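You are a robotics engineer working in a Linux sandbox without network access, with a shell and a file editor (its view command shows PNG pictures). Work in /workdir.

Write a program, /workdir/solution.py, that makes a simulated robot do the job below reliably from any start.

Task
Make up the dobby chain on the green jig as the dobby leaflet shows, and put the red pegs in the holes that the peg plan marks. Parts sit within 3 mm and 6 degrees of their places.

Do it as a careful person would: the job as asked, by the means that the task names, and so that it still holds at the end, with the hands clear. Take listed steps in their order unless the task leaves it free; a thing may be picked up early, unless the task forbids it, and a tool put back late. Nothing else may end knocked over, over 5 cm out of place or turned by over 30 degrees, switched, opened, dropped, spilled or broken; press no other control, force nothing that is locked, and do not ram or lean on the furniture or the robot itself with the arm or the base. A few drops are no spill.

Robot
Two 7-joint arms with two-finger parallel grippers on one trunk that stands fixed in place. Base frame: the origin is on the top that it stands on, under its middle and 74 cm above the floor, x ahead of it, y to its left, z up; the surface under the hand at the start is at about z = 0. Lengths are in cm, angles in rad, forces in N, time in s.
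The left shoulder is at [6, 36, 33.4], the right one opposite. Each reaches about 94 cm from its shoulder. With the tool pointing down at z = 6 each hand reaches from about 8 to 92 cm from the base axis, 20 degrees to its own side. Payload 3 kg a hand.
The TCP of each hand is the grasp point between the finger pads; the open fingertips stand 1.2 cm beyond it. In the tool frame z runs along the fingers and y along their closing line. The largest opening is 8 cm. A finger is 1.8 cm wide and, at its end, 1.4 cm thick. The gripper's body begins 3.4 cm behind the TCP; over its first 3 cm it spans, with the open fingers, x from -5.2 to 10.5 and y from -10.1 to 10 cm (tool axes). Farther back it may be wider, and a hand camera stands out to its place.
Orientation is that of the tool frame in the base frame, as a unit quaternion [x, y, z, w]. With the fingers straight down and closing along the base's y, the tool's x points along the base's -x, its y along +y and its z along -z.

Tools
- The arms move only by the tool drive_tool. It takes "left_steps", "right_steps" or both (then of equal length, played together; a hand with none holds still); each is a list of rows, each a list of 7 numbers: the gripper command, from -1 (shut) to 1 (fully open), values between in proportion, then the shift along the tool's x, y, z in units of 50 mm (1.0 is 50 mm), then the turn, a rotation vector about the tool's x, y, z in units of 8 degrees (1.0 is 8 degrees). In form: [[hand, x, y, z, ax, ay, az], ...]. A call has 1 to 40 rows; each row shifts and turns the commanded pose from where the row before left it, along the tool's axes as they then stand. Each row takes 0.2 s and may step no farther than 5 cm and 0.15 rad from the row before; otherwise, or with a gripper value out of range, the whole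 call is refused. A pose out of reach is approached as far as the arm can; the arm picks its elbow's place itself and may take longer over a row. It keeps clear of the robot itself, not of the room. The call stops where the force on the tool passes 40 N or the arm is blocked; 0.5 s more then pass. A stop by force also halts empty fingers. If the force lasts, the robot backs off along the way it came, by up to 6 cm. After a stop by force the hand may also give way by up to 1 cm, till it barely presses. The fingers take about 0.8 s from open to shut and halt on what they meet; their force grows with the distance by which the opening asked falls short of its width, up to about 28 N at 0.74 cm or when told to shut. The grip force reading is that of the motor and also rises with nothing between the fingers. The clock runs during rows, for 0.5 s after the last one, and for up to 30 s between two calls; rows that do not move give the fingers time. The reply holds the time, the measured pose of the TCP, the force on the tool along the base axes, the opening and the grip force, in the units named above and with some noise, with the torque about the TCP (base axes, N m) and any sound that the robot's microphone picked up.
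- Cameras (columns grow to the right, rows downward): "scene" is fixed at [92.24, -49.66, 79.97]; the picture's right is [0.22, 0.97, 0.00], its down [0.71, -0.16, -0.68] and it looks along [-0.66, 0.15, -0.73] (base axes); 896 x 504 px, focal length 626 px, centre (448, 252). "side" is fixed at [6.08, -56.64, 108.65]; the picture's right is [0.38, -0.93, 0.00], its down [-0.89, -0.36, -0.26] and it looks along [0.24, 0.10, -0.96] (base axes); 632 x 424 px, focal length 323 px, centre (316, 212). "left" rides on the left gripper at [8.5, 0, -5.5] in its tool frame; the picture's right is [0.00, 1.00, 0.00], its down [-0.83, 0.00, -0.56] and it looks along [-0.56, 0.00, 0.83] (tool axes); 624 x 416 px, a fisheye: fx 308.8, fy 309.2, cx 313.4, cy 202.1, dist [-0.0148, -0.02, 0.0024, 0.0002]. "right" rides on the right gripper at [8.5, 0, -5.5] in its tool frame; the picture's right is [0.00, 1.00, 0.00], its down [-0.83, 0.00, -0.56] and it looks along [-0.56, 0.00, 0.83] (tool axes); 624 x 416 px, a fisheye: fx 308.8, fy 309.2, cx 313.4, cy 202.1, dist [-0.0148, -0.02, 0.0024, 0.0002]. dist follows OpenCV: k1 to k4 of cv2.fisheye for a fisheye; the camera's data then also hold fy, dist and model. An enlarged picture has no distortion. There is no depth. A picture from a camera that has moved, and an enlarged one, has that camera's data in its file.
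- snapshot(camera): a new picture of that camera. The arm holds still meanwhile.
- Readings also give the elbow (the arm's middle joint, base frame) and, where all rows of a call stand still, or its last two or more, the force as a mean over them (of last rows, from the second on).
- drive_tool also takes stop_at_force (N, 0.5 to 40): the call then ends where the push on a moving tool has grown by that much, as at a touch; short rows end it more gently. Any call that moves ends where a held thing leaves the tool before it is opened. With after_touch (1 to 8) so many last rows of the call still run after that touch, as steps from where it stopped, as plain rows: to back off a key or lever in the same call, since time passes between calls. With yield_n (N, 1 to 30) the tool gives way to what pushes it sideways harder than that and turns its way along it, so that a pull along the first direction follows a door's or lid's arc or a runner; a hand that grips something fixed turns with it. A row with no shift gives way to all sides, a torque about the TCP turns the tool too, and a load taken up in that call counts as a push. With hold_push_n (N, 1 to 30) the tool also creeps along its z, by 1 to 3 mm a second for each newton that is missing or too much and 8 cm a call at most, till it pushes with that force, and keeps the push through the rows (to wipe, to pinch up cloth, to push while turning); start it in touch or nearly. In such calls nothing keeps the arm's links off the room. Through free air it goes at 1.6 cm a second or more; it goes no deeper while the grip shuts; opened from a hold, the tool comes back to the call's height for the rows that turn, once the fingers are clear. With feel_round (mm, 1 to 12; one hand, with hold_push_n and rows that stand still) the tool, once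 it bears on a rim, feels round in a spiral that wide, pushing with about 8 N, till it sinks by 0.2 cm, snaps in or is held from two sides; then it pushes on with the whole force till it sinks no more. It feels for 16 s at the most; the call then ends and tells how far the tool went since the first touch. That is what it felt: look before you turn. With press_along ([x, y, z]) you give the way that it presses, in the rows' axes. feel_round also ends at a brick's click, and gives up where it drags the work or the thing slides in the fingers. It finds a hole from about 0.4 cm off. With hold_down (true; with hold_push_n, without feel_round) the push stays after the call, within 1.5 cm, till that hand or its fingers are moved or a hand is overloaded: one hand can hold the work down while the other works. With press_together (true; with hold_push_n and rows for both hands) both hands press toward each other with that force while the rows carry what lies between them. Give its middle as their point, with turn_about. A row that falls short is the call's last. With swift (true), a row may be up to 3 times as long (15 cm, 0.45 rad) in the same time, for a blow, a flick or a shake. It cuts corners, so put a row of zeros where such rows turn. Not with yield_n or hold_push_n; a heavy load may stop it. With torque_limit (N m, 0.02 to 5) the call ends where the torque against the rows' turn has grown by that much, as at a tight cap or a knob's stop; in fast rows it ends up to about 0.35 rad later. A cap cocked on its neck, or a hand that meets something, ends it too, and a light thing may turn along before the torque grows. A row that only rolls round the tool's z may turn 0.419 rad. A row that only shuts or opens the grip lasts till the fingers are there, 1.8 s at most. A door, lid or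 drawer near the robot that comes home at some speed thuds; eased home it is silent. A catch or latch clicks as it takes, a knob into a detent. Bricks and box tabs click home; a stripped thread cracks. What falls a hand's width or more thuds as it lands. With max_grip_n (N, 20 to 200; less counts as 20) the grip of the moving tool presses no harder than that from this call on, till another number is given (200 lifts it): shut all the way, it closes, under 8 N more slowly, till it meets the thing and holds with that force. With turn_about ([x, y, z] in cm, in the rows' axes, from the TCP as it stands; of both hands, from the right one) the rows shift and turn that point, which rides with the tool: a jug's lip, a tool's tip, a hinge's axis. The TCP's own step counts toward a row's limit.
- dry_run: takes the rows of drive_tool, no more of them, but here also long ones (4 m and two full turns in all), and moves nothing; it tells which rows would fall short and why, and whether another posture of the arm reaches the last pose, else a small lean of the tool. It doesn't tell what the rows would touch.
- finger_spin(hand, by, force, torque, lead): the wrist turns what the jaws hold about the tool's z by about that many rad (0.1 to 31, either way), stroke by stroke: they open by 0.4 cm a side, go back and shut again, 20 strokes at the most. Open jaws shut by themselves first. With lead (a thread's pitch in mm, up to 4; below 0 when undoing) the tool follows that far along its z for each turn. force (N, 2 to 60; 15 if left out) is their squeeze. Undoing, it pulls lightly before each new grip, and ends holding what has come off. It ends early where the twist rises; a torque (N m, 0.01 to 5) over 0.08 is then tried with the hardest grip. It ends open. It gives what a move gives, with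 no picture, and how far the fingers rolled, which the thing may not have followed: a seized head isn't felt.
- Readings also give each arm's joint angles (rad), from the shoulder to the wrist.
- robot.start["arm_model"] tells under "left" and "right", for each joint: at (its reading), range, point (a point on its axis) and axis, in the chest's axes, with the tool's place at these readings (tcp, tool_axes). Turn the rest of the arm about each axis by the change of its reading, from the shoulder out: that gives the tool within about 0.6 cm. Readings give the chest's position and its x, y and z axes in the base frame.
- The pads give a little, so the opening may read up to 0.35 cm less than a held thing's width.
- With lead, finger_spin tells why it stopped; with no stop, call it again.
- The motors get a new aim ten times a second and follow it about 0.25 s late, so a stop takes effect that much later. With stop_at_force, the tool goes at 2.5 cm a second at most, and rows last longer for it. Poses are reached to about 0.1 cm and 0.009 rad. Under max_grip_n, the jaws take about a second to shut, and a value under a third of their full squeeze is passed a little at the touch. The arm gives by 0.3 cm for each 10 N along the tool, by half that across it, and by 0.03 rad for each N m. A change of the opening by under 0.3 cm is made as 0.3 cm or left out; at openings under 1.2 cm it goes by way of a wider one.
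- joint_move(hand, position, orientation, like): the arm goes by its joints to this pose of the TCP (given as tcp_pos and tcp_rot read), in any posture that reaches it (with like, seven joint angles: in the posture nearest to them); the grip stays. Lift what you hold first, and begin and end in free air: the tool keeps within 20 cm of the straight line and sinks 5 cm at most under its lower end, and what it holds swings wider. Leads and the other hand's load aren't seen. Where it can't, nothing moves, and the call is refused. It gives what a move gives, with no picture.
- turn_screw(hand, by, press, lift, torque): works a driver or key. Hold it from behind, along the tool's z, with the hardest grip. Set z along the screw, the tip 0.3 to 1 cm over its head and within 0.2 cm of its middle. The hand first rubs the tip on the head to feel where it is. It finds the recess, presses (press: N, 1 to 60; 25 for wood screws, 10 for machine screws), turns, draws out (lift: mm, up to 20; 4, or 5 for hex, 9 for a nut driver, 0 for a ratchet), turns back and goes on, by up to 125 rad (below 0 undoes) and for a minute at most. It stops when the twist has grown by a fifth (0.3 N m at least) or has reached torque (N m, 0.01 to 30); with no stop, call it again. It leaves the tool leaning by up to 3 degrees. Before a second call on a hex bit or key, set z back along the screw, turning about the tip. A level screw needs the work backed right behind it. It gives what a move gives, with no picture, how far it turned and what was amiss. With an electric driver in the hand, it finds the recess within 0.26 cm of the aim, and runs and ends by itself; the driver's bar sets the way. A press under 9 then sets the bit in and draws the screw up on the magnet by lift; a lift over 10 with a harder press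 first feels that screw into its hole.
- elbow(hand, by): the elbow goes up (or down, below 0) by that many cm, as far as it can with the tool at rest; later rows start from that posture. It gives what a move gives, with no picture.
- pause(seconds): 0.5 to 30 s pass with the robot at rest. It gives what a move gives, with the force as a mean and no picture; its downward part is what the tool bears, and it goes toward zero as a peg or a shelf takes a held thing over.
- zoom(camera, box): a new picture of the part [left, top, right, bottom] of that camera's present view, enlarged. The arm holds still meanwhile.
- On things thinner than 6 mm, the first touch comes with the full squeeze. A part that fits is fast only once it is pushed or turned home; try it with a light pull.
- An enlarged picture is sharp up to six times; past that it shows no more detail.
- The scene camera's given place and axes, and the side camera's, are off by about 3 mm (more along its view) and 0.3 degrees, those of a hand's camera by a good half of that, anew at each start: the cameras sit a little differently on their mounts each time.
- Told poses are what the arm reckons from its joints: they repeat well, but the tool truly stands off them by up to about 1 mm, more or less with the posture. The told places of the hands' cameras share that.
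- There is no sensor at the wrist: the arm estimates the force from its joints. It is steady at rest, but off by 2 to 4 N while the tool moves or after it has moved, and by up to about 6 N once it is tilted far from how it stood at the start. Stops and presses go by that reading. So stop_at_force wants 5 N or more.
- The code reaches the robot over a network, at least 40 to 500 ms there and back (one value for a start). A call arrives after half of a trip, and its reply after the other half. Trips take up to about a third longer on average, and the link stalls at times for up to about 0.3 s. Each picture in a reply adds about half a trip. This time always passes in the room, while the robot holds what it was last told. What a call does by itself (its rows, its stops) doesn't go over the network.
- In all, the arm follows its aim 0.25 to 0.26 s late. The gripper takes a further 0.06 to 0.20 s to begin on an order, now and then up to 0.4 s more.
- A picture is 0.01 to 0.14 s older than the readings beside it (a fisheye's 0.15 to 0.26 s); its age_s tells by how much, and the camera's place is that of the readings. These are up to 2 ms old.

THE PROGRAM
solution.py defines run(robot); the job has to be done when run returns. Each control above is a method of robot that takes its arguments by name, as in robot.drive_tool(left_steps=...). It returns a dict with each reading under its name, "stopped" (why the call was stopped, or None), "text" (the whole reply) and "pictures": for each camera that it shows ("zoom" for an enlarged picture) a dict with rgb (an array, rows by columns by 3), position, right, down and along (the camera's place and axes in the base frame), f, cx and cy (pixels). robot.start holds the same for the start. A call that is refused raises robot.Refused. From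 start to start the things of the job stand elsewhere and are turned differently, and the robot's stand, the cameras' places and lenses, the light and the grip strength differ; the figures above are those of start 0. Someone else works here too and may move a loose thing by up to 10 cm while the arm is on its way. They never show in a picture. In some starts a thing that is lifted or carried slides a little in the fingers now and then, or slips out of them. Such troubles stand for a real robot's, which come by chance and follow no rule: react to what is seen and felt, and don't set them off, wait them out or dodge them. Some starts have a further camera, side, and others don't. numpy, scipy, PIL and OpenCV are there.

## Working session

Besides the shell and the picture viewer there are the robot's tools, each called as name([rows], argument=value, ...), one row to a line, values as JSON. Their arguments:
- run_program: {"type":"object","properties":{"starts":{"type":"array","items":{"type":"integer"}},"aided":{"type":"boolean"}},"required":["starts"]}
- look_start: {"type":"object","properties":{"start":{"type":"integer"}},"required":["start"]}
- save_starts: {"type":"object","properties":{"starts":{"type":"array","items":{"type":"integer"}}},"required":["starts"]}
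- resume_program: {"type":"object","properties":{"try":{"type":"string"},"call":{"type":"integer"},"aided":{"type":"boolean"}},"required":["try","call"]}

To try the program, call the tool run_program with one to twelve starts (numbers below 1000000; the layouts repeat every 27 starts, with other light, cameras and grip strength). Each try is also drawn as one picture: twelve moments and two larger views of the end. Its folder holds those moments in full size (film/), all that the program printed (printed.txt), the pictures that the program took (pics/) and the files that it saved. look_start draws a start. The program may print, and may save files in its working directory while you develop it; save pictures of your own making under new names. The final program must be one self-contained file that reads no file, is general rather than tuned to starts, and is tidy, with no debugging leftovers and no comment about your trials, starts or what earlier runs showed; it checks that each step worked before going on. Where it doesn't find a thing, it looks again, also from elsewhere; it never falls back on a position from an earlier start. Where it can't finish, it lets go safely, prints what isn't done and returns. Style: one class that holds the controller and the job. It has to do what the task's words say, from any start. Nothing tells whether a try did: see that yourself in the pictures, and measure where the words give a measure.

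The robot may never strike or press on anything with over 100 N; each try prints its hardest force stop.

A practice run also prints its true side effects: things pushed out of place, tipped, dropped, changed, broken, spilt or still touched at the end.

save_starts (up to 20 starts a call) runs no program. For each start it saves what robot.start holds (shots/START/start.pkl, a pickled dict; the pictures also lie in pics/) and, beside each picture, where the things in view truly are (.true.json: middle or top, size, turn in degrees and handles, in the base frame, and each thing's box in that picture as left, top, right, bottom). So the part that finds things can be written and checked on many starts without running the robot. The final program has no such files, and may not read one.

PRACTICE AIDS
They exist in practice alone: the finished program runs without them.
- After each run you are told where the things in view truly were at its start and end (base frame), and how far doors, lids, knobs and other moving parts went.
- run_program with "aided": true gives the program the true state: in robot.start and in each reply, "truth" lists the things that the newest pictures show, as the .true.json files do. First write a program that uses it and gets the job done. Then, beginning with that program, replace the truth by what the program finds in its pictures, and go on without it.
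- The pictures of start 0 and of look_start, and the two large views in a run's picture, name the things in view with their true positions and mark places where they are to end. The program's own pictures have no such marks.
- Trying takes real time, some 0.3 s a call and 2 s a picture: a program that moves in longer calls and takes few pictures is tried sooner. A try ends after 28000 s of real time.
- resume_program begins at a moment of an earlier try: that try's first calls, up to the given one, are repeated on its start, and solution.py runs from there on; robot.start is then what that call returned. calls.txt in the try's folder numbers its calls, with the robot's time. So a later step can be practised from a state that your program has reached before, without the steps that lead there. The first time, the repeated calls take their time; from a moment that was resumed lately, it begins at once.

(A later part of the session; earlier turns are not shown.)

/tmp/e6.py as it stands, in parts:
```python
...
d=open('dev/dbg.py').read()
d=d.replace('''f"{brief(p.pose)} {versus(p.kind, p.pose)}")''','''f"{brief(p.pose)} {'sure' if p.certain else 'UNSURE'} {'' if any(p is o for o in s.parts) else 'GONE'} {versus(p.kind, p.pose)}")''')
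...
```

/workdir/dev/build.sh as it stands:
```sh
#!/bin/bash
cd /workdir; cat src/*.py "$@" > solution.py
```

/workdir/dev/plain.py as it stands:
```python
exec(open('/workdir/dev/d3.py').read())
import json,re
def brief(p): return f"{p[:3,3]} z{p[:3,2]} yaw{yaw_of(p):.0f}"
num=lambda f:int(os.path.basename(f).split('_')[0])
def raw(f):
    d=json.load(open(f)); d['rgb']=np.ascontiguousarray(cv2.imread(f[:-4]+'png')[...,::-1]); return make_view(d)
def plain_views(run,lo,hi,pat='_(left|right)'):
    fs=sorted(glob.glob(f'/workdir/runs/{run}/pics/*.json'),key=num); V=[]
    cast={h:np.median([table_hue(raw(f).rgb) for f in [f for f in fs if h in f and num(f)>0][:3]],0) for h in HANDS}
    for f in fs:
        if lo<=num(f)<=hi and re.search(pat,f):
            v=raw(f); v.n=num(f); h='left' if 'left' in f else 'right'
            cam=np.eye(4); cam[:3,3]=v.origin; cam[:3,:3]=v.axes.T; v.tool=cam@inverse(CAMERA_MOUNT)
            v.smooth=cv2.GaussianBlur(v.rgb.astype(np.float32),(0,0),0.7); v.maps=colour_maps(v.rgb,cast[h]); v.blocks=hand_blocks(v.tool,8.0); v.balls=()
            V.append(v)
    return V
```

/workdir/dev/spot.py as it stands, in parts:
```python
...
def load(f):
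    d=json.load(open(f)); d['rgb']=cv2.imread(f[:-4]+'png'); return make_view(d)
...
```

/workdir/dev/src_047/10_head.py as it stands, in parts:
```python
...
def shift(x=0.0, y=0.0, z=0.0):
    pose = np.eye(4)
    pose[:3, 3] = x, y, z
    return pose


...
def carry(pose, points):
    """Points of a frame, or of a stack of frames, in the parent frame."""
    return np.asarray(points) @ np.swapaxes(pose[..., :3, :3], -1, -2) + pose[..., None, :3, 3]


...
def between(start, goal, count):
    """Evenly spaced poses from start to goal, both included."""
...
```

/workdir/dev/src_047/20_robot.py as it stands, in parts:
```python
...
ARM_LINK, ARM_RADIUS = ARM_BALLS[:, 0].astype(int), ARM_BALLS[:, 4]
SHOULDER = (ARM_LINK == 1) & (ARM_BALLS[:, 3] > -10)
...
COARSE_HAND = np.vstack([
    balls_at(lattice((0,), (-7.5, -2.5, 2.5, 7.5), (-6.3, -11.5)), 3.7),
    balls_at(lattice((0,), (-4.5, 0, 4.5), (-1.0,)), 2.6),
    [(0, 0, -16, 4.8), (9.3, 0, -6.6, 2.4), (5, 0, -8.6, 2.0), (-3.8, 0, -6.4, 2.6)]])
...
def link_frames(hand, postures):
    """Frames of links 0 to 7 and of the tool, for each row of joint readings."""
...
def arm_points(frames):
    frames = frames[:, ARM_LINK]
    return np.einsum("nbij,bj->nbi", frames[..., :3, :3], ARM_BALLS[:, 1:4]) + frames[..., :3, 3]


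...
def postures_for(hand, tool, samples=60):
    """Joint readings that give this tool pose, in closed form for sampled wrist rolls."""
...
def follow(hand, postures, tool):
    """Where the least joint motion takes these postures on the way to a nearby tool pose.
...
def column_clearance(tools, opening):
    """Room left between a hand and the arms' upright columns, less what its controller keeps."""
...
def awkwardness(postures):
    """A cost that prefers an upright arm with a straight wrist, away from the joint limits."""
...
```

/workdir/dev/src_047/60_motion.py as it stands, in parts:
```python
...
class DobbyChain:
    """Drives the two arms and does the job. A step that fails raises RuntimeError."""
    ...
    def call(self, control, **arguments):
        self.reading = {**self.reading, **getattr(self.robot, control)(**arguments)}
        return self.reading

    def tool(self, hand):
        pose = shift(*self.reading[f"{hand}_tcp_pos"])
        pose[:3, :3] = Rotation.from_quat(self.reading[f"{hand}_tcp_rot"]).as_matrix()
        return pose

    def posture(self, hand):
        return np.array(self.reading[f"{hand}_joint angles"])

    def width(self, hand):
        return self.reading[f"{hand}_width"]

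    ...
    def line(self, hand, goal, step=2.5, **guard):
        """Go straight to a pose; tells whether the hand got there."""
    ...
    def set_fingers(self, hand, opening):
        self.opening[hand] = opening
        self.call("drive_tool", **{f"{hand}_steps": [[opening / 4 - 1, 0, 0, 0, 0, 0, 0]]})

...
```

View /workdir/dev/v.png

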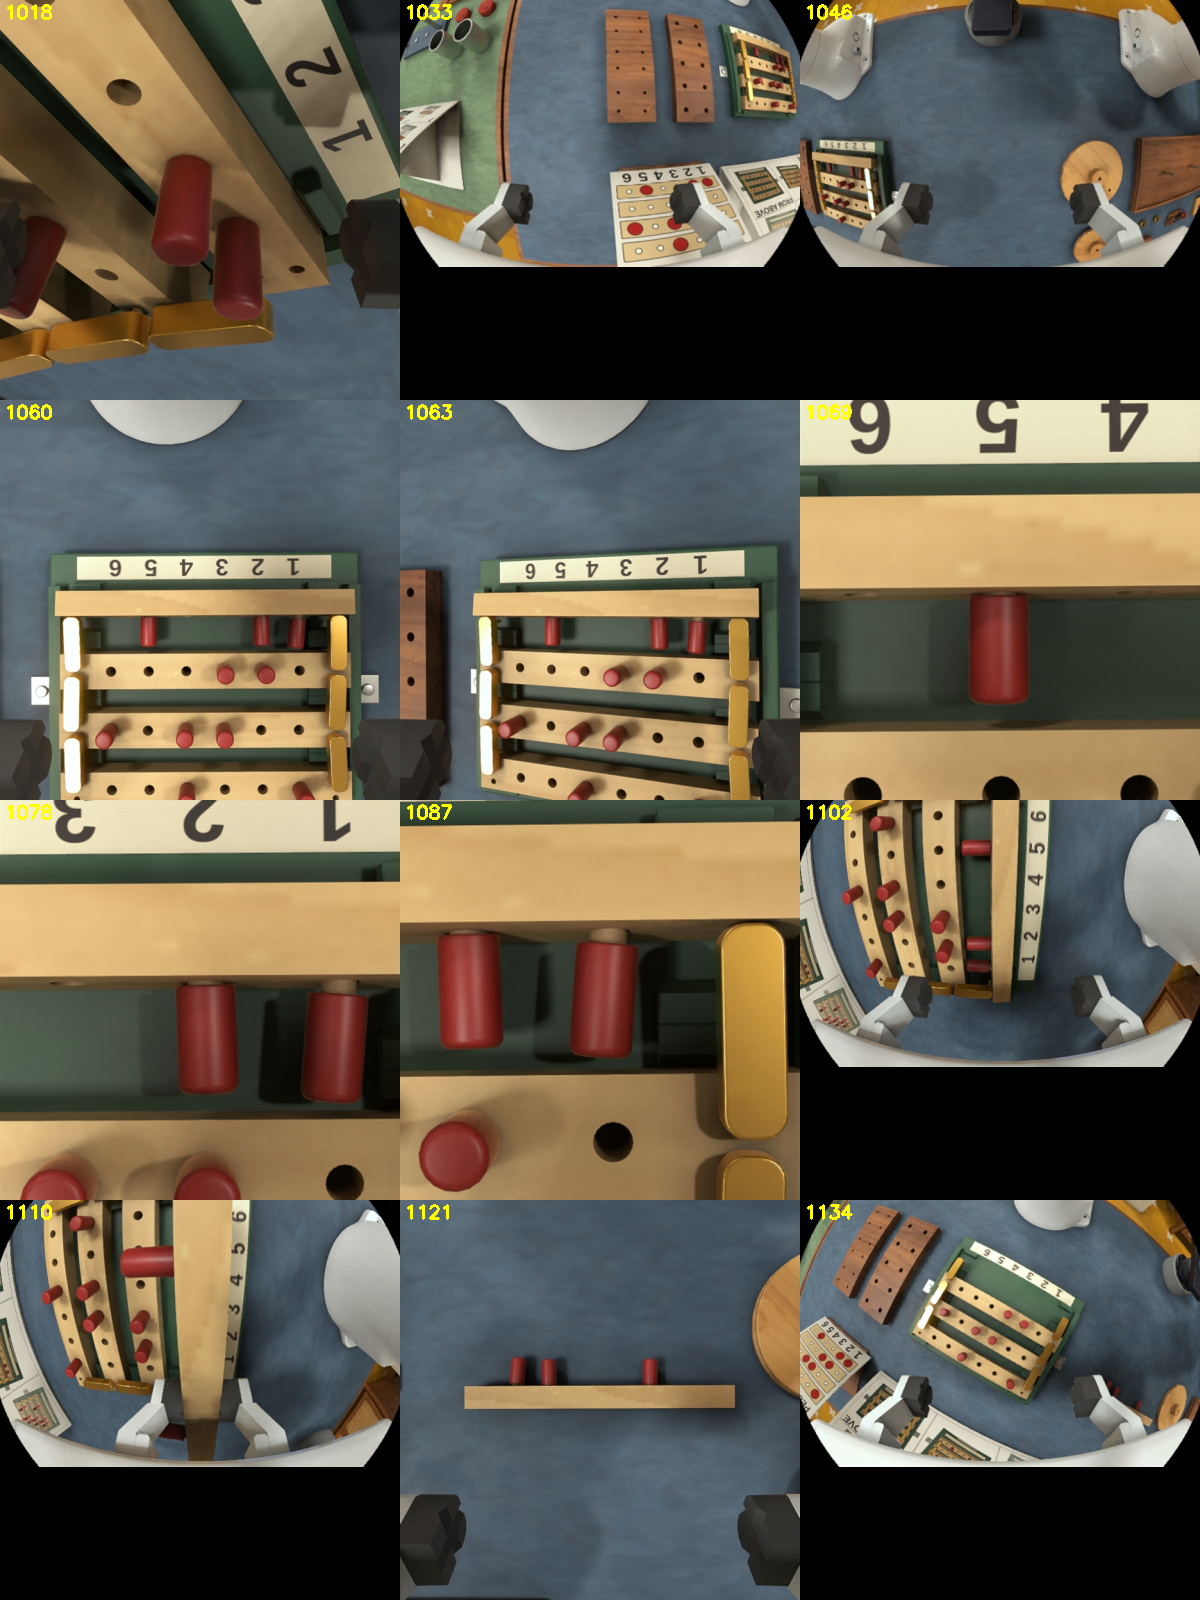

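```bash
cd /workdir && sed -n 938,964p runs/048_start151/calls.txt; python3 - <<'EOF'
exec(open('/workdir/dev/plain.py').read())
for n in (999,1006,1010,1018,1027,1030):
    f=glob.glob(f'/workdir/runs/048_start151/pics/{n}_*.json')[0]; d=json.load(open(f)); print(n,{k:d[k] for k in ('position','right','down','along','f','cx','cy')})
EOF
grep -n "SURVEY_SPOTS" -A2 src/*.py | head; grep -n "def camera_poses" -A14 src/*.py
```

```text
938 1464.8 s pause
939 1464.9 s zoom
940 1466.1 s drive_tool
941 1467.5 s drive_tool
942 1468.5 s pause
943 1468.6 s zoom
944 1470.0 s drive_tool
945 1472.7 s drive_tool
946 1475.0 s drive_tool
947 1475.7 s drive_tool
948 1476.4 s drive_tool
949 1477.8 s drive_tool
950 1478.9 s pause
951 1479.0 s zoom
952 1480.4 s joint_move
953 1481.7 s joint_move
954 1482.5 s drive_tool
955 1485.9 s joint_move
956 1488.3 s joint_move
957 1489.7 s joint_move
958 1490.8 s pause
959 1490.9 s snapshot
960 1492.7 s joint_move
961 1493.8 s pause
962 1493.9 s snapshot
963 1495.4 s joint_move
964 1496.5 s pause
999 {'position': [38.45, -40.07, 17.46], 'right': [-0.2601, 0.9656, -0.0001], 'down': [0.8015, 0.216, 0.5577], 'along': [0.5385, 0.145, -0.8301], 'f': 812.0, 'cx': 311.4, 'cy': 37.5}
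1006 {'position': [22.55, -36.38, 17.33], 'right': [-0.869, 0.4949, -0.0037], 'down': [0.4029, 0.7118, 0.5753], 'along': [0.2873, 0.4983, -0.818], 'f': 631.4, 'cx': 311.6, 'cy': 237.5}
1010 {'position': [22.7, -36.31, 12.88], 'right': [-0.8691, 0.4947, 0.0041], 'down': [0.4045, 0.706, 0.5814], 'along': [0.2846, 0.5069, -0.8136], 'f': 479.6, 'cx': 314.2, 'cy': 154.5}
1018 {'position': [23.13, -35.83, 11.06], 'right': [-0.8677, 0.4964, -0.0229], 'down': [0.3921, 0.7121, 0.5824], 'along': [0.3053, 0.4964, -0.8126], 'f': 667.3, 'cx': 283.9, 'cy': 110.1}
1027 {'position': [32.87, -30.77, 34.04], 'right': [-0.0003, 1.0, 0.0014], 'down': [1.0, 0.0003, 0.0004], 'along': [0.0004, 0.0014, -1.0], 'f': 308.8, 'cx': 313.4, 'cy': 202.1}
1030 {'position': [44.99, -46.72, 34.0], 'right': [-0.0036, 1.0, 0.0027], 'down': [1.0, 0.0036, 0.0013], 'along': [0.0013, 0.0027, -1.0], 'f': 308.8, 'cx': 313.4, 'cy': 202.1}
src/50_finding.py:340:SURVEY_SPOTS = ((0, 0), (12, -16), (12, -41), (-14, -42), (-16, -17), (-16, 8), (-12, 32), (10, 34), (12, 9))
src/50_finding.py-341-
src/50_finding.py-342-
--
src/65_seeing.py:123:        spots = carry(self.jig, np.c_[SURVEY_SPOTS, np.zeros(len(SURVEY_SPOTS))])
src/65_seeing.py-124-        spots[:, :2] += self.random.uniform(-3, 3, 2)
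src/65_seeing.py-125-        views = self.views_of(*[(spot, 34, None) for spot in spots])
src/30_camera.py:45:def camera_poses(point, distance, leans, sides, heading):
src/30_camera.py-46-    """Tool poses from which the hand's camera looks at a point, the easiest first.
src/30_camera.py-47-
src/30_camera.py-48-    The camera leans away from the plumb line by one of leans, toward one of the bearings in sides.
src/30_camera.py-49-    The less the hand is turned from the heading, the easier a pose counts.
src/30_camera.py-50-    """
src/30_camera.py-51-    poses = []
src/30_camera.py-52-    for lean, side, yaw in product(leans, sides, range(-150, 181, 30)):
src/30_camera.py-53-        if lean or side == sides[0]:
src/30_camera.py-54-            attitude = turn("z", side) @ turn("y", lean) @ turn("z", heading + yaw - side) @ DOWN
src/30_camera.py-55-            camera = shift(*point) @ attitude @ turn("z", 90) @ shift(z=-distance)
src/30_camera.py-56-            tool = camera @ inverse(CAMERA_MOUNT)
src/30_camera.py-57-            poses.append((lean + 0.15 * abs(yaw) + 20 * tool[2, 2], tool))
src/30_camera.py-58-    return [tool for _, tool in sorted(poses, key=lambda entry: entry[0])]
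src/30_camera.py-59-
```

```bash
cd /workdir && python3 - <<'EOF'
import glob,re
for d in sorted(glob.glob('runs/04[78]_start*')):
    L=[l.split() for l in open(d+'/calls.txt')]
    T=[float(l[1]) for l in L]; C=[l[3] for l in L]
    s=''.join({'drive_tool':'d','joint_move':'j','pause':'p','zoom':'Z','snapshot':'Z'}[c] for c in C)
    out=[]
    for m in re.finditer('pZddpZ(d{6,7})pZ',s):
        e=m.end(1); out.append(tuple(round(T[i]-T[i-1],1) for i in range(e-4,e)))
    import numpy as np
    a=np.array(out); med=np.median(a,0)
    print(d[5:],med,[o for o in out if o[1]<med[1]-0.25 or o[2]<med[2]-0.45 or o[0]>2])
EOF
cat > dev/probe.py <<'EOF'


def run(robot):
    np.set_printoptions(precision=2, suppress=True, linewidth=200)
    me = DobbyChain(robot)
    def show(tag):
        r = me.reading
        print(tag, np.array(r["right_tcp_pos"]), np.array(r["right_tcp_rot"]), r["right_width"], np.array(r["right_contact_force"]), me.posture("right"), r.get("stopped"), "|", r.get("text", "")[:260].replace("\n", " / "))
    show("start")
    me.opening["right"] = me.width("right") + 0.55
    me.set_fingers("right", me.opening["right"]); show("release")
    up = shift(z=3.8) @ me.tool("right")
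    for _ in range(3):
        print(me.line("right", up, 1.5)); show("up")
EOF
dev/build.sh dev/probe.py
```

```text
047_start136 [1.3 1.3 1.1 1.5] []
047_start137 [1.25 1.3  1.1  1.4 ] []
047_start138 [1.45 1.5  1.3  1.7 ] []
047_start139 [1.4 1.6 1.4 1.7] [(2.2, 1.6, 1.5, 1.7), (2.1, 1.6, 1.3, 2.2)]
047_start140 [1.1 1.3 1.1 1.5] []
047_start141 [1.1 1.3 1.1 1.4] []
047_start142 [1.3 1.3 1.1 1.5] []
047_start143 [1.15 1.3  1.1  1.5 ] []
047_start144 [1.2 1.2 1.1 1.4] []
047_start145 [1.  1.2 1.  1.4] []
047_start146 [1.2 1.2 1.  1.4] []
047_start147 [1.3 1.5 1.3 1.7] []
048_start148 [1.2 1.2 1.  1.4] []
048_start149 [1.3  1.4  1.2  1.55] [(2.4, 1.4, 1.2, 1.6)]
048_start150 [1.3 1.3 1.1 1.5] []
048_start151 [1.1 1.2 1.  1.4] [(2.3, 0.7, 0.7, 1.4)]
048_start152 [1.1 1.3 1.1 1.4] []
048_start153 [1.1 1.2 1.  1.4] []
048_start154 [1.3 1.3 1.1 1.5] [(2.1, 1.2, 1.1, 1.5)]
048_start155 [1.  1.1 1.  1.3] []
048_start156 [1.5 1.5 1.3 1.7] [(2.1, 1.5, 1.3, 1.7)]
048_start160 [1.15 1.2  1.   1.35] []
048_start161 [1.6  1.5  1.35 1.7 ] [(2.4, 1.5, 1.4, 1.8)]
048_start162 [1.3 1.3 1.1 1.5] []
```

resume_program(try="048_start151", call=945)

```text
start 151: the program ran to its end; ended at 1479 s after 4 calls; force stops 0; side effects: none; picture: runs/049_start151/film.png
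truly, at the start (base frame, cm): dobby lag middle [23.4, -17.2, 0.9], turned 22.0 degrees; dobby lag middle [32.9, -7.4, 0.9], turned 3.0 degrees; dobby lag middle [30.6, -2.3, 0.9], turned -1.0 degrees; dobby lag middle [39.3, 3.0, 0.9], turned 6.0 degrees; brass link middle [13.2, -63.7, 1.1], turned -27.0 degrees; brass link middle [27.3, -71.9, 1.1], turned 86.0 degrees; brass link middle [31.7, -77.4, 1.1], turned 159.0 degrees; brass link middle [37.6, -81.5, 1.1], turned 41.0 degrees; brass link middle [48.6, -77.3, 1.1], turned -115.0 degrees; brass link middle [4.3, -60.0, 1.1], turned 104.0 degrees; dobby peg middle [12.6, -72.6, 1.8], turned -48.0 degrees; dobby peg middle [4.7, -53.7, 1.8], turned 26.0 degrees; dobby peg middle [37.7, -47.9, 1.8], turned -164.0 degrees; dobby peg middle [46.6, -37.8, 1.8], turned 51.0 degrees; dobby peg middle [49.0, -42.9, 1.8], turned -159.0 degrees; dobby peg middle [18.7, -49.0, 1.8], turned 93.0 degrees
truly, at the end (base frame, cm): dobby lag middle [35.7, -33.0, 2.7], turned 90.0 degrees; dobby lag middle [31.3, -33.0, 2.7], turned -90.0 degrees; dobby lag middle [40.1, -33.0, 2.7], turned 90.0 degrees; dobby lag middle [26.9, -33.0, 2.7], turned -90.0 degrees; brass link middle [29.1, -23.4, 3.4], turned 88.0 degrees; brass link middle [37.9, -23.4, 3.4], turned -88.0 degrees; brass link middle [33.5, -42.7, 3.4], turned -90.0 degrees; brass link middle [33.5, -23.5, 3.4], turned 90.0 degrees; brass link middle [37.9, -42.6, 3.4], turned -89.0 degrees; brass link middle [29.1, -42.6, 3.4], turned -91.0 degrees; dobby peg middle [35.7, -31.7, 4.0], turned 88.0 degrees; dobby peg middle [40.2, -34.3, 4.0], turned 132.0 degrees; dobby peg middle [40.2, -26.0, 4.0], turned -102.0 degrees; dobby peg middle [26.9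, -28.7, 4.0], turned 96.0 degrees; dobby peg middle [35.7, -40.0, 4.0], turned -159.0 degrees; dobby peg middle [35.7, -34.4, 4.0], turned 153.0 degrees
start [ 27.04 -28.77   6.59] [-0.5   0.87  0.    0.01] 1.15 [0.5 0.9 2. ] [-2.03 -0.25  2.06  2.87 -2.12 -0.27  1.14] stopped in row 5 (right hand): the arm was blocked (arm near the robot's body); the commanded pose is now the measured one | time: 1475.2 / left_tcp_pos: [9.17, 79.15, 36.92] / left_tcp_rot: [0.002, 1.0, 0.021, 0.003] / left_contact_force: [-0.7, 0.4, -1.3] / left_wrist_torque: [-0.13, -0.07, -0.09] / left_width: 4.9 / left_grasp_force: 0.0 / left_joint angles: [-1.454, -0.401, -0.04, 2.402, -0.0
release [ 27.04 -28.77   6.58] [-0.5   0.87  0.    0.01] 1.74 [0.7 1.1 2. ] [-2.03 -0.25  2.06  2.87 -2.12 -0.27  1.14] None | time: 1476.4 / left_tcp_pos: [9.17, 79.15, 36.92] / left_tcp_rot: [0.002, 1.0, 0.021, 0.003] / left_contact_force: [-0.6, 0.5, -1.3] / left_mean force: [-0.66, 0.4, -1.15] / left_wrist_torque: [-0.13, -0.06, -0.09] / left_width: 4.9 / left_grasp_force: 0.0 / left_joint angles
True
up [ 27.03 -28.74  10.41] [-0.5   0.87  0.    0.01] 1.74 [0.5 1.5 2.5] [-1.5  -0.26  1.59  2.82 -2.41 -0.4   1.5 ] None | time: 1477.6 / left_tcp_pos: [9.16, 79.15, 36.93] / left_tcp_rot: [0.002, 1.0, 0.021, 0.003] / left_contact_force: [-0.8, 0.4, -1.0] / left_wrist_torque: [-0.14, -0.09, -0.09] / left_width: 4.9 / left_grasp_force: 0.0 / left_joint angles: [-1.454, -0.401, -0.04, 2.402, -0.0
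True
up [ 27.04 -28.75  10.41] [-0.5   0.87  0.    0.01] 1.74 [0.5 1.3 2.6] [-1.5  -0.26  1.59  2.82 -2.41 -0.4   1.5 ] None | time: 1478.4 / left_tcp_pos: [9.16, 79.15, 36.92] / left_tcp_rot: [0.002, 1.0, 0.021, 0.003] / left_contact_force: [-0.7, 0.5, -1.1] / left_wrist_torque: [-0.16, -0.08, -0.09] / left_width: 4.9 / left_grasp_force: 0.1 / left_joint angles: [-1.454, -0.401, -0.04, 2.402, -0.0
True
up [ 27.04 -28.75  10.41] [-0.5   0.87  0.    0.01] 1.74 [0.5 1.4 2.5] [-1.5  -0.26  1.59  2.82 -2.41 -0.4   1.5 ] None | time: 1479.3 / left_tcp_pos: [9.16, 79.15, 36.92] / left_tcp_rot: [0.002, 1.0, 0.021, 0.003] / left_contact_force: [-0.6, 0.4, -1.1] / left_wrist_torque: [-0.14, -0.09, -0.08] / left_width: 4.9 / left_grasp_force: 0.0 / left_joint angles: [-1.454, -0.401, -0.04, 2.402, -0.0
```

```bash
cd /workdir && cat > dev/probe.py <<'EOF'


def run(robot):
    np.set_printoptions(precision=2, suppress=True, linewidth=200)
    me = DobbyChain(robot)
    def show(tag):
        r = me.reading
        print(tag, r["time"], np.array(r["right_tcp_pos"]), r["right_width"], np.array(r["right_contact_force"]), me.posture("right"), r["right_elbow"], r.get("stopped"), "|", [l for l in r.get("text", "").split("\n") if not l.startswith(("left", "right", "chest", "time"))])
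    show("start")
    me.opening["right"] = 0
    me.call("drive_tool", right_steps=[[-1, 0, 0, 0, 0, 0, 0]] * 4, hold_push_n=8, feel_round=4, press_along=(-me.tool("right")[2, :3]).tolist()); show("feel")
    me.set_fingers("right", me.width("right") + 0.55); show("release")
    up = shift(z=3.8) @ me.tool("right")
    for _ in range(3):
        ok = me.line("right", up, 1.5); show(f"up {ok}")
        if ok: return
    me.call("elbow", hand="right", by=3); show("elbow")
    ok = me.line("right", up, 1.5); show(f"up {ok}")
EOF
dev/build.sh dev/probe.py; sed -n 905,926p runs/048_start151/calls.txt | tr '\n' ';'; tail -5 runs/049_start151/calls.txt
```

```text
905 1420.8 s joint_move;906 1422.5 s joint_move;907 1424.2 s joint_move;908 1425.4 s joint_move;909 1426.5 s pause;910 1426.6 s zoom;911 1427.8 s drive_tool;912 1429.2 s drive_tool;913 1430.4 s pause;914 1430.5 s zoom;915 1431.6 s drive_tool;916 1434.3 s drive_tool;917 1435.3 s drive_tool;918 1436.6 s drive_tool;919 1437.8 s drive_tool;920 1439.2 s drive_tool;921 1440.3 s pause;922 1440.4 s zoom;923 1443.6 s joint_move;924 1446.3 s joint_move;925 1447.4 s pause;926 1447.5 s zoom;945 1475.2 s drive_tool
946 1476.4 s drive_tool
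947 1477.6 s drive_tool
948 1478.4 s drive_tool
949 1479.3 s drive_tool
```

resume_program(try="048_start151", call=945)

```text
start 151: the program ran to its end; ended at 1484 s after 7 calls; force stops 0; side effects: none; picture: runs/050_start151/film.png
truly, at the start (base frame, cm): dobby lag middle [23.4, -17.2, 0.9], turned 22.0 degrees; dobby lag middle [32.9, -7.4, 0.9], turned 3.0 degrees; dobby lag middle [30.6, -2.3, 0.9], turned -1.0 degrees; dobby lag middle [39.3, 3.0, 0.9], turned 6.0 degrees; brass link middle [13.2, -63.7, 1.1], turned -27.0 degrees; brass link middle [27.3, -71.9, 1.1], turned 86.0 degrees; brass link middle [31.7, -77.4, 1.1], turned 159.0 degrees; brass link middle [37.6, -81.5, 1.1], turned 41.0 degrees; brass link middle [48.6, -77.3, 1.1], turned -115.0 degrees; brass link middle [4.3, -60.0, 1.1], turned 104.0 degrees; dobby peg middle [12.6, -72.6, 1.8], turned -48.0 degrees; dobby peg middle [4.7, -53.7, 1.8], turned 26.0 degrees; dobby peg middle [37.7, -47.9, 1.8], turned -164.0 degrees; dobby peg middle [46.6, -37.8, 1.8], turned 51.0 degrees; dobby peg middle [49.0, -42.9, 1.8], turned -159.0 degrees; dobby peg middle [18.7, -49.0, 1.8], turned 93.0 degrees
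truly, at the end (base frame, cm): dobby lag middle [35.7, -33.0, 2.7], turned 90.0 degrees; dobby lag middle [31.3, -33.0, 2.7], turned -90.0 degrees; dobby lag middle [40.1, -33.0, 2.7], turned 90.0 degrees; dobby lag middle [26.9, -33.0, 2.7], turned -90.0 degrees; brass link middle [29.1, -23.4, 3.4], turned 88.0 degrees; brass link middle [37.9, -23.4, 3.4], turned -88.0 degrees; brass link middle [33.5, -42.7, 3.4], turned -90.0 degrees; brass link middle [33.5, -23.5, 3.4], turned 90.0 degrees; brass link middle [37.9, -42.6, 3.4], turned -89.0 degrees; brass link middle [29.1, -42.6, 3.4], turned -91.0 degrees; dobby peg middle [35.7, -31.7, 4.0], turned 88.0 degrees; dobby peg middle [40.2, -34.3, 4.0], turned 132.0 degrees; dobby peg middle [40.2, -26.0, 4.0], turned -102.0 degrees; dobby peg middle [27.0, -28.7, 4.0], turned 96.0 degrees; dobby peg middle [35.7, -40.0, 4.0], turned -159.0 degrees; dobby peg middle [35.7, -34.4, 4.0], turned 153.0 degrees
 measured one | ['stops so far: 1', "stopped in row 5 (right hand): the arm was blocked (arm near the robot's body); the commanded pose is now the measured one"]
feel 1478.5 [ 27.05 -28.74   5.32] 1.12 [0.5 2.5 2.9] [-2.28 -0.23  2.27  2.91 -1.94 -0.2   0.9 ] [18.8, -30.71, 62.99] stopped in row 4 (right hand): the arm was blocked (arm near the robot's body); the commanded pose is now the measured one | ['the right tool went since the first touch: [0.01, 0.02, -0.2]', 'stops so far: 2', "stopped in row 4 (right hand): the arm was blocked (arm near the robot's body); the commanded pose is now the measured one"]
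release 1479.7 [ 27.05 -28.75   5.31] 1.64 [0.9 2.  1.7] [-2.28 -0.23  2.27  2.91 -1.94 -0.2   0.9 ] [18.8, -30.71, 62.99] None | ['stops so far: 2']
up False 1480.5 [ 27.08 -28.72   5.34] 1.64 [3.4 2.4 0.7] [-2.27 -0.23  2.26  2.91 -1.93 -0.2   0.89] [18.8, -30.71, 62.99] stopped in row 2 (right hand): the arm was blocked (arm near the robot's body); the commanded pose is now the measured one | ['stops so far: 3', "stopped in row 2 (right hand): the arm was blocked (arm near the robot's body); the commanded pose is now the measured one"]
up False 1481.2 [ 27.06 -28.72   5.35] 1.64 [3.6 2.6 0.5] [-2.27 -0.23  2.26  2.91 -1.93 -0.21  0.89] [18.79, -30.58, 63.0] stopped in row 1 (right hand): the arm was blocked (arm near the robot's body); the commanded pose is now the measured one | ['stops so far: 4', "stopped in row 1 (right hand): the arm was blocked (arm near the robot's body); the commanded pose is now the measured one"]
up False 1481.9 [ 27.08 -28.74   5.35] 1.64 [3.4 3.3 0.6] [-2.27 -0.23  2.26  2.91 -1.93 -0.2   0.89] [18.81, -30.71, 62.99] stopped in row 1 (right hand): the arm was blocked (arm near the robot's body); the commanded pose is now the measured one | ['stops so far: 5', "stopped in row 1 (right hand): the arm was blocked (arm near the robot's body); the commanded pose is now the measured one"]
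elbow 1482.8 [ 27.08 -28.73   5.34] 1.64 [3.5 3.3 0.6] [-2.27 -0.23  2.26  2.91 -1.93 -0.2   0.89] [18.78, -30.59, 63.0] None | ['stops so far: 5']
up False 1483.6 [ 27.17 -28.73   5.34] 1.64 [ 1.4  2.2 -0.2] [-2.26 -0.23  2.25  2.91 -1.93 -0.21  0.89] [18.8, -30.51, 62.89] stopped in row 1 (right hand): the arm was blocked (arm near the robot's body); the commanded pose is now the measured one | ['stops so far: 6', "stopped in row 1 (right hand): the arm was blocked (arm near the robot's body); the commanded pose is now the measured one"]
```

```bash
cd /workdir && cat > dev/r26.py <<'EOF'
exec(open('/workdir/dev/d3.py').read())
Q=np.array([[-1.5,-0.26,1.59,2.82,-2.41,-0.4,1.5],[-2.03,-0.25,2.06,2.87,-2.12,-0.27,1.14],[-2.28,-0.23,2.27,2.91,-1.94,-0.2,0.9]])
def parts(Q):
    fr=link_frames('right',Q); arm=arm_points(fr); palm=carry(fr[:,8],COARSE_HAND[:,:3])
    def gap(points,radii,ch):
        d=np.linalg.norm(points[:,:,None]-arm[:,None,ch],axis=-1)-radii[:,None]-ARM_RADIUS[ch]; return d.min((1,2))
    w=ARM_LINK>=5; lp=COARSE_HAND[:,2]>-10
    return np.c_[gap(arm[:,w],ARM_RADIUS[w],ARM_LINK<=2)-2,gap(palm,COARSE_HAND[:,3],SHOULDER|(ARM_LINK==2))-4,gap(palm[:,lp],COARSE_HAND[lp,3],np.isin(ARM_LINK,(3,4,5))),column_clearance(fr[:,8],2.2)]
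print(parts(Q))
t=link_frames('right',Q)[:,8]; print(t[:,:3,3])
P=postures_for('right',t[2]); print(np.c_[P,awkwardness(P),parts(P)][:24])
print(follow('right',Q[:1],t[2]),parts(follow('right',Q[:1],t[2])))
EOF
python3 dev/r26.py; cat > dev/probe.py <<'EOF'


def run(robot):
    np.set_printoptions(precision=2, suppress=True, linewidth=200)
    me = DobbyChain(robot)
    def show(tag):
        r = me.reading
        print(tag, r["time"], np.array(r["right_tcp_pos"]), r["right_width"], np.array(r["right_contact_force"]), me.posture("right"), (r.get("stopped") or "")[:60])
    me.opening["right"] = 0
    me.call("drive_tool", right_steps=[[-1, 0, 0, 0, 0, 0, 0]] * 4, hold_push_n=8, feel_round=4, press_along=(-me.tool("right")[2, :3]).tolist()); show("feel")
    me.set_fingers("right", me.width("right") + 0.55); show("release")
    up = shift(z=3.8) @ me.tool("right")
    ok = me.line("right", up, 1.5); show(f"up {ok}")
    for tool in between(me.tool("right"), up, 5)[1:]:
        like = follow("right", me.posture("right"), tool)[0]
        try:
            me.call("joint_move", hand="right", position=tool[:3, 3].tolist(), like=like.tolist(), orientation=Rotation.from_matrix(tool[:3, :3]).as_quat().tolist()); show(f"joint {like}")
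        except robot.Refused as e:
            print("refused", like, e)
    ok = me.line("right", shift(z=3) @ up, 1.5); show(f"up {ok}")
EOF
dev/build.sh dev/probe.py
```

```text
[[ 1.97  1.96  6.78  3.61]
 [-0.55  6.15  6.84  3.6 ]
 [-1.57  8.34  6.42  3.73]]
[[ 27.09 -29.02  10.35]
 [ 27.09 -28.85   6.57]
 [ 27.15 -28.85   5.3 ]]
[[ 0.02  0.23  0.5   2.77  2.52 -0.18 -3.06  3.87  8.49  9.03  8.27  3.73]
 [ 0.51  0.23 -0.38  2.76 -2.59 -0.18  1.69  3.89  8.73  8.47  6.34  3.73]
 [ 0.06  0.23  0.44  2.76  2.59 -0.18 -3.16  3.9   8.74  9.2   8.1   3.73]
 [ 0.55  0.23 -0.44  2.77 -2.51 -0.18  1.59  3.9   8.12  8.34  6.55  3.73]
 [-0.01  0.23  0.56  2.79  2.44 -0.18 -2.97  3.95  8.23  8.86  8.18  3.73]
 [ 0.58  0.23 -0.49  2.79 -2.44 -0.18  1.49  3.98  6.74  8.2   6.8   3.73]
 [-0.05  0.23  0.61  2.81  2.36 -0.18 -2.87  4.05  7.96  8.69  8.11  3.73]
 [ 0.62  0.23 -0.55  2.81 -2.36 -0.18  1.4   4.08  5.36  8.06  7.08  3.73]
 [-0.09  0.23  0.67  2.82  2.28 -0.18 -2.77  4.18  7.68  8.51  8.06  3.73]
 [ 0.66  0.23 -0.61  2.82 -2.28 -0.18  1.3   4.21  3.97  7.91  7.22  3.73]
 [-0.13  0.23  0.73  2.84  2.2  -0.19 -2.68  4.33  7.38  8.32  8.04  3.73]
 [ 0.7   0.23 -0.67  2.84 -2.2  -0.19  1.2   4.36  2.6   7.76  6.98  3.73]
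 [-0.17  0.23  0.79  2.86  2.12 -0.19 -2.58  4.5   7.06  8.12  8.04  3.73]
 [ 0.75  0.23 -0.73  2.86 -2.12 -0.19  1.11  4.54  1.23  7.59  6.77  3.73]
 [-0.22  0.23  0.85  2.88  2.04 -0.19 -2.48  4.71  6.71  7.92  8.06  3.73]
 [ 0.8   0.23 -0.79  2.88 -2.04 -0.19  1.01  4.74 -0.1   7.4   6.59  3.73]
 [ 0.48  0.23 -0.33  2.75 -2.67 -0.18  1.79  4.92  8.9   8.6   6.17  3.73]
 [ 0.09  0.23  0.39  2.75  2.67 -0.18 -3.26  4.92  8.9   9.36  7.74  3.73]
 [-0.27  0.24  0.92  2.91  1.95 -0.2  -2.39  4.94  6.15  7.69  8.1   3.73]
 [ 0.85  0.23 -0.86  2.91 -1.95 -0.2   0.91  4.98 -1.41  7.19  6.43  3.73]
 [-0.34  0.25  0.99  2.93  1.86 -0.21 -2.29  5.21  5.39  7.45  8.17  3.73]
 [ 0.92  0.24 -0.94  2.93 -1.86 -0.21  0.81  5.27 -2.67  6.94  6.31  3.73]
 [-0.42  0.26  1.08  2.95  1.77 -0.23 -2.19  5.57  4.52  7.12  8.26  3.73]
 [ 1.02  0.26 -1.03  2.95 -1.76 -0.23  0.72  5.64 -3.91  6.63  6.22  3.73]]
[[-2.31 -0.23  2.31  2.89 -2.   -0.2   0.97]] [[-0.7   8.51  6.53  3.74]]
```

resume_program(try="048_start151", call=945)

```text
start 151: the program ran to its end; ended at 1485 s after 8 calls; force stops 0; side effects: none; picture: runs/051_start151/film.png
truly, at the start (base frame, cm): dobby lag middle [23.4, -17.2, 0.9], turned 22.0 degrees; dobby lag middle [32.9, -7.4, 0.9], turned 3.0 degrees; dobby lag middle [30.6, -2.3, 0.9], turned -1.0 degrees; dobby lag middle [39.3, 3.0, 0.9], turned 6.0 degrees; brass link middle [13.2, -63.7, 1.1], turned -27.0 degrees; brass link middle [27.3, -71.9, 1.1], turned 86.0 degrees; brass link middle [31.7, -77.4, 1.1], turned 159.0 degrees; brass link middle [37.6, -81.5, 1.1], turned 41.0 degrees; brass link middle [48.6, -77.3, 1.1], turned -115.0 degrees; brass link middle [4.3, -60.0, 1.1], turned 104.0 degrees; dobby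 peg middle [12.6, -72.6, 1.8], turned -48.0 degrees; dobby peg middle [4.7, -53.7, 1.8], turned 26.0 degrees; dobby peg middle [37.7, -47.9, 1.8], turned -164.0 degrees; dobby peg middle [46.6, -37.8, 1.8], turned 51.0 degrees; dobby peg middle [49.0, -42.9, 1.8], turned -159.0 degrees; dobby peg middle [18.7, -49.0, 1.8], turned 93.0 degrees
truly, at the end (base frame, cm): dobby lag middle [35.7, -33.0, 2.7], turned 90.0 degrees; dobby lag middle [31.3, -33.0, 2.7], turned -90.0 degrees; dobby lag middle [40.1, -33.0, 2.7], turned 90.0 degrees; dobby lag middle [26.9, -33.0, 2.7], turned -90.0 degrees; brass link middle [29.2, -23.4, 3.4], turned 88.0 degrees; brass link middle [37.9, -23.4, 3.4], turned -88.0 degrees; brass link middle [33.5, -42.7, 3.4], turned -90.0 degrees; brass link middle [33.5, -23.5, 3.4], turned 90.0 degrees; brass link middle [37.9, -42.6, 3.4], turned -89.0 degrees; brass link middle [29.1, -42.6, 3.4], turned -91.0 degrees; dobby peg middle [35.7, -31.7, 4.0], turned 88.0 degrees; dobby peg middle [40.2, -34.3, 4.0], turned 132.0 degrees; dobby peg middle [40.2, -26.0, 4.0], turned -102.0 degrees; dobby peg middle [26.9, -28.8, 4.0], turned 99.0 degrees; dobby peg middle [35.7, -40.0, 4.0], turned -159.0 degrees; dobby peg middle [35.7, -34.4, 4.0], turned 153.0 degrees
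feel 1478.5 [ 27.05 -28.74   5.32] 1.12 [0.5 2.5 2.9] [-2.28 -0.23  2.27  2.91 -1.94 -0.2   0.9 ] stopped in row 4 (right hand): the arm was blocked (arm near
release 1479.7 [ 27.05 -28.75   5.31] 1.64 [0.9 2.  1.7] [-2.28 -0.23  2.27  2.91 -1.94 -0.2   0.9 ] 
up False 1480.5 [ 27.08 -28.72   5.34] 1.64 [3.4 2.4 0.7] [-2.27 -0.23  2.26  2.91 -1.93 -0.2   0.89] stopped in row 2 (right hand): the arm was blocked (arm near
refused [-2.07 -0.25  2.09  2.88 -2.06 -0.26  1.06] it found no way there; nothing moved
joint [-1.93 -0.26  1.97  2.86 -2.15 -0.3   1.17] 1481.5 [ 27.09 -28.73   5.34] 1.64 [1.  1.2 0.9] [-2.26 -0.23  2.25  2.91 -1.93 -0.21  0.89] stopped (right hand): the arm was blocked (arm near the robo
joint [-1.79 -0.26  1.85  2.85 -2.24 -0.34  1.28] 1482.8 [ 27.92 -27.98   6.95] 1.64 [1.2 1.2 6.1] [-2.09 -0.22  2.09  2.88 -2.04 -0.28  1.03] stopped (right hand): the arm was blocked (hand on something
joint [-1.7  -0.24  1.78  2.83 -2.35 -0.36  1.42] 1483.6 [ 27.9  -27.95   6.96] 1.64 [0.9 0.8 1.5] [-2.09 -0.22  2.09  2.88 -2.04 -0.28  1.03] stopped (right hand): the arm was blocked (hand on something
up True 1485.0 [ 27.1  -28.71  12.12] 1.64 [ 1.3  2.  -0.4] [-1.31 -0.27  1.41  2.81 -2.47 -0.47  1.57]
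```

```bash
cd /workdir && cat > dev/probe.py <<'EOF'


def run(robot):
    np.set_printoptions(precision=2, suppress=True, linewidth=200)
    me = DobbyChain(robot)
    def show(tag):
        r = me.reading
        print(tag, np.array(r["right_tcp_pos"]), np.array(r["right_contact_force"]), me.posture("right")[[0, 3]], (r.get("stopped") or "")[11:75:2][:5], (r.get("stopped") or "")[48:70])
    me.opening["right"] = 0
    me.call("drive_tool", right_steps=[[-1, 0, 0, 0, 0, 0, 0]] * 4, hold_push_n=8, feel_round=4, press_along=(-me.tool("right")[2, :3]).tolist())
    me.set_fingers("right", me.width("right") + 0.55)
    up = shift(z=3.8) @ me.tool("right")
    ok = me.line("right", up, 1.5); show(f"up {ok}")
    ok = me.line("right", up, 1.5); show(f"up {ok}")
    ok = me.line("right", up, 4.5); show(f"up big {ok}")
    if ok: return
    ok = me.line("right", up, 0.2); show(f"up small {ok}")
    if ok: return
    for by in (-3, -3):
        me.call("elbow", hand="right", by=by); show(f"elbow {by}")
        ok = me.line("right", up, 1.5); show(f"up {ok}")
        if ok: return
    for _ in range(6):
        ok = me.line("right", up, 1.5); show(f"up {ok}")
        if ok: return
EOF
dev/build.sh dev/probe.py
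```

```text
(no output)
```

resume_program(try="048_start151", call=945)

```text
start 151: the program ran to its end; ended at 1491 s after 16 calls; force stops 0; side effects: none; picture: runs/052_start151/film.png
truly, at the start (base frame, cm): dobby lag middle [23.4, -17.2, 0.9], turned 22.0 degrees; dobby lag middle [32.9, -7.4, 0.9], turned 3.0 degrees; dobby lag middle [30.6, -2.3, 0.9], turned -1.0 degrees; dobby lag middle [39.3, 3.0, 0.9], turned 6.0 degrees; brass link middle [13.2, -63.7, 1.1], turned -27.0 degrees; brass link middle [27.3, -71.9, 1.1], turned 86.0 degrees; brass link middle [31.7, -77.4, 1.1], turned 159.0 degrees; brass link middle [37.6, -81.5, 1.1], turned 41.0 degrees; brass link middle [48.6, -77.3, 1.1], turned -115.0 degrees; brass link middle [4.3, -60.0, 1.1], turned 104.0 degrees; dobby peg middle [12.6, -72.6, 1.8], turned -48.0 degrees; dobby peg middle [4.7, -53.7, 1.8], turned 26.0 degrees; dobby peg middle [37.7, -47.9, 1.8], turned -164.0 degrees; dobby peg middle [46.6, -37.8, 1.8], turned 51.0 degrees; dobby peg middle [49.0, -42.9, 1.8], turned -159.0 degrees; dobby peg middle [18.7, -49.0, 1.8], turned 93.0 degrees
truly, at the end (base frame, cm): dobby lag middle [35.7, -33.0, 2.7], turned 90.0 degrees; dobby lag middle [31.3, -33.0, 2.7], turned -90.0 degrees; dobby lag middle [40.1, -33.0, 2.7], turned 90.0 degrees; dobby lag middle [26.9, -33.0, 2.7], turned -90.0 degrees; brass link middle [29.1, -23.4, 3.4], turned 88.0 degrees; brass link middle [37.9, -23.4, 3.4], turned -88.0 degrees; brass link middle [33.5, -42.7, 3.4], turned -90.0 degrees; brass link middle [33.5, -23.5, 3.4], turned 90.0 degrees; brass link middle [37.9, -42.6, 3.4], turned -89.0 degrees; brass link middle [29.1, -42.6, 3.4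], turned -91.0 degrees; dobby peg middle [35.7, -31.7, 4.0], turned 88.0 degrees; dobby peg middle [40.2, -34.3, 4.0], turned 132.0 degrees; dobby peg middle [40.2, -26.0, 4.0], turned -102.0 degrees; dobby peg middle [27.0, -28.7, 4.0], turned 96.0 degrees; dobby peg middle [35.7, -40.0, 4.0], turned -159.0 degrees; dobby peg middle [35.7, -34.4, 4.0], turned 153.0 degrees
up False [ 27.08 -28.72   5.34] [3.4 2.4 0.7] [-2.27  2.91] rw2(i ed (arm near the robot
up False [ 27.06 -28.72   5.35] [3.6 2.6 0.5] [-2.27  2.91] rw1(i ed (arm near the robot
up big False [ 27.08 -28.74   5.35] [3.4 3.3 0.6] [-2.27  2.91] rw1(i ed (arm near the robot
up small False [ 27.06 -28.76   5.65] [2.6 2.7 0.9] [-2.19  2.9 ] rw3(i ed (arm near the robot
elbow -3 [ 27.16 -28.73   5.65] [2.6 2.7 1. ] [-2.19  2.9 ]  
up False [ 27.16 -28.73   5.66] [2.5 2.5 0.9] [-2.19  2.9 ] rw1(i ed (arm near the robot
elbow -3 [ 27.16 -28.73   5.66] [2.6 2.7 0.9] [-2.19  2.9 ]  
up False [ 27.16 -28.73   5.66] [2.5 2.4 1.1] [-2.19  2.9 ] rw1(i ed (arm near the robot
up False [ 27.16 -28.73   5.66] [2.6 2.7 1. ] [-2.19  2.9 ] rw1(i ed (arm near the robot
up False [ 27.16 -28.73   5.64] [ 1.9  1.1 -0.2] [-2.18  2.9 ] rw1(i ed (arm near the robot
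up False [ 27.16 -28.73   5.65] [ 1.8  1.  -0.2] [-2.18  2.9 ] rw1(i ed (arm near the robot
up False [ 27.16 -28.73   5.65] [ 1.8  1.3 -0.1] [-2.18  2.9 ] rw1(i ed (arm near the robot
up False [ 27.16 -28.73   5.65] [ 1.9  1.2 -0.2] [-2.18  2.9 ] rw1(i ed (arm near the robot
up False [ 27.16 -28.73   5.65] [ 1.9  1.2 -0.1] [-2.18  2.9 ] rw1(i ed (arm near the robot
```

```bash
cd /workdir && cat > dev/probe.py <<'EOF'


def run(robot):
    np.set_printoptions(precision=2, suppress=True, linewidth=200)
    me = DobbyChain(robot)
    def show(tag):
        r = me.reading
        print(tag, np.array(r["right_tcp_pos"]), np.array(r["right_contact_force"]), me.posture("right")[[0, 3]], (r.get("stopped") or "")[11:18], (r.get("stopped") or "")[52:70])
    me.opening["right"] = 0
    me.call("drive_tool", right_steps=[[-1, 0, 0, 0, 0, 0, 0]] * 4, hold_push_n=8, feel_round=4, press_along=(-me.tool("right")[2, :3]).tolist())
    me.set_fingers("right", me.width("right") + 0.55)
    up = shift(z=3.8) @ me.tool("right")
    ok = me.line("right", up, 1.5); show(f"up {ok}")
    for _ in range(10):
        ok = me.line("right", up, 0.1); show(f"up {ok}")
        if ok: return
EOF
dev/build.sh dev/probe.py
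```

```text
(no output)
```

resume_program(try="048_start151", call=945)

```text
start 151: the program ran to its end; ended at 1490 s after 5 calls; force stops 0; side effects: none; picture: runs/053_start151/film.png
truly, at the start (base frame, cm): dobby lag middle [23.4, -17.2, 0.9], turned 22.0 degrees; dobby lag middle [32.9, -7.4, 0.9], turned 3.0 degrees; dobby lag middle [30.6, -2.3, 0.9], turned -1.0 degrees; dobby lag middle [39.3, 3.0, 0.9], turned 6.0 degrees; brass link middle [13.2, -63.7, 1.1], turned -27.0 degrees; brass link middle [27.3, -71.9, 1.1], turned 86.0 degrees; brass link middle [31.7, -77.4, 1.1], turned 159.0 degrees; brass link middle [37.6, -81.5, 1.1], turned 41.0 degrees; brass link middle [48.6, -77.3, 1.1], turned -115.0 degrees; brass link middle [4.3, -60.0, 1.1], turned 104.0 degrees; dobby peg middle [12.6, -72.6, 1.8], turned -48.0 degrees; dobby peg middle [4.7, -53.7, 1.8], turned 26.0 degrees; dobby peg middle [37.7, -47.9, 1.8], turned -164.0 degrees; dobby peg middle [46.6, -37.8, 1.8], turned 51.0 degrees; dobby peg middle [49.0, -42.9, 1.8], turned -159.0 degrees; dobby peg middle [18.7, -49.0, 1.8], turned 93.0 degrees
truly, at the end (base frame, cm): dobby lag middle [35.7, -33.0, 2.7], turned 90.0 degrees; dobby lag middle [31.3, -33.0, 2.7], turned -90.0 degrees; dobby lag middle [40.1, -33.0, 2.7], turned 90.0 degrees; dobby lag middle [26.9, -33.0, 2.7], turned -90.0 degrees; brass link middle [29.1, -23.4, 3.4], turned 88.0 degrees; brass link middle [37.9, -23.4, 3.4], turned -88.0 degrees; brass link middle [33.5, -42.7, 3.4], turned -90.0 degrees; brass link middle [33.5, -23.5, 3.4], turned 90.0 degrees; brass link middle [37.9, -42.6, 3.4], turned -89.0 degrees; brass link middle [29.1, -42.6, 3.4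], turned -91.0 degrees; dobby peg middle [35.7, -31.7, 4.0], turned 88.0 degrees; dobby peg middle [40.2, -34.3, 4.0], turned 132.0 degrees; dobby peg middle [40.2, -26.0, 4.0], turned -102.0 degrees; dobby peg middle [27.0, -28.7, 4.0], turned 96.0 degrees; dobby peg middle [35.7, -40.0, 4.0], turned -159.0 degrees; dobby peg middle [35.7, -34.4, 4.0], turned 153.0 degrees
up False [ 27.08 -28.72   5.34] [3.4 2.4 0.7] [-2.27  2.91] row 2 ( arm near the robot
up False [ 27.07 -28.73   5.52] [1.6 1.7 0.3] [-2.22  2.91] row 4 ( arm near the robot
up True [ 27.08 -28.78   9.08] [ 0.5  1.8 -2.2] [-1.71  2.82]
```

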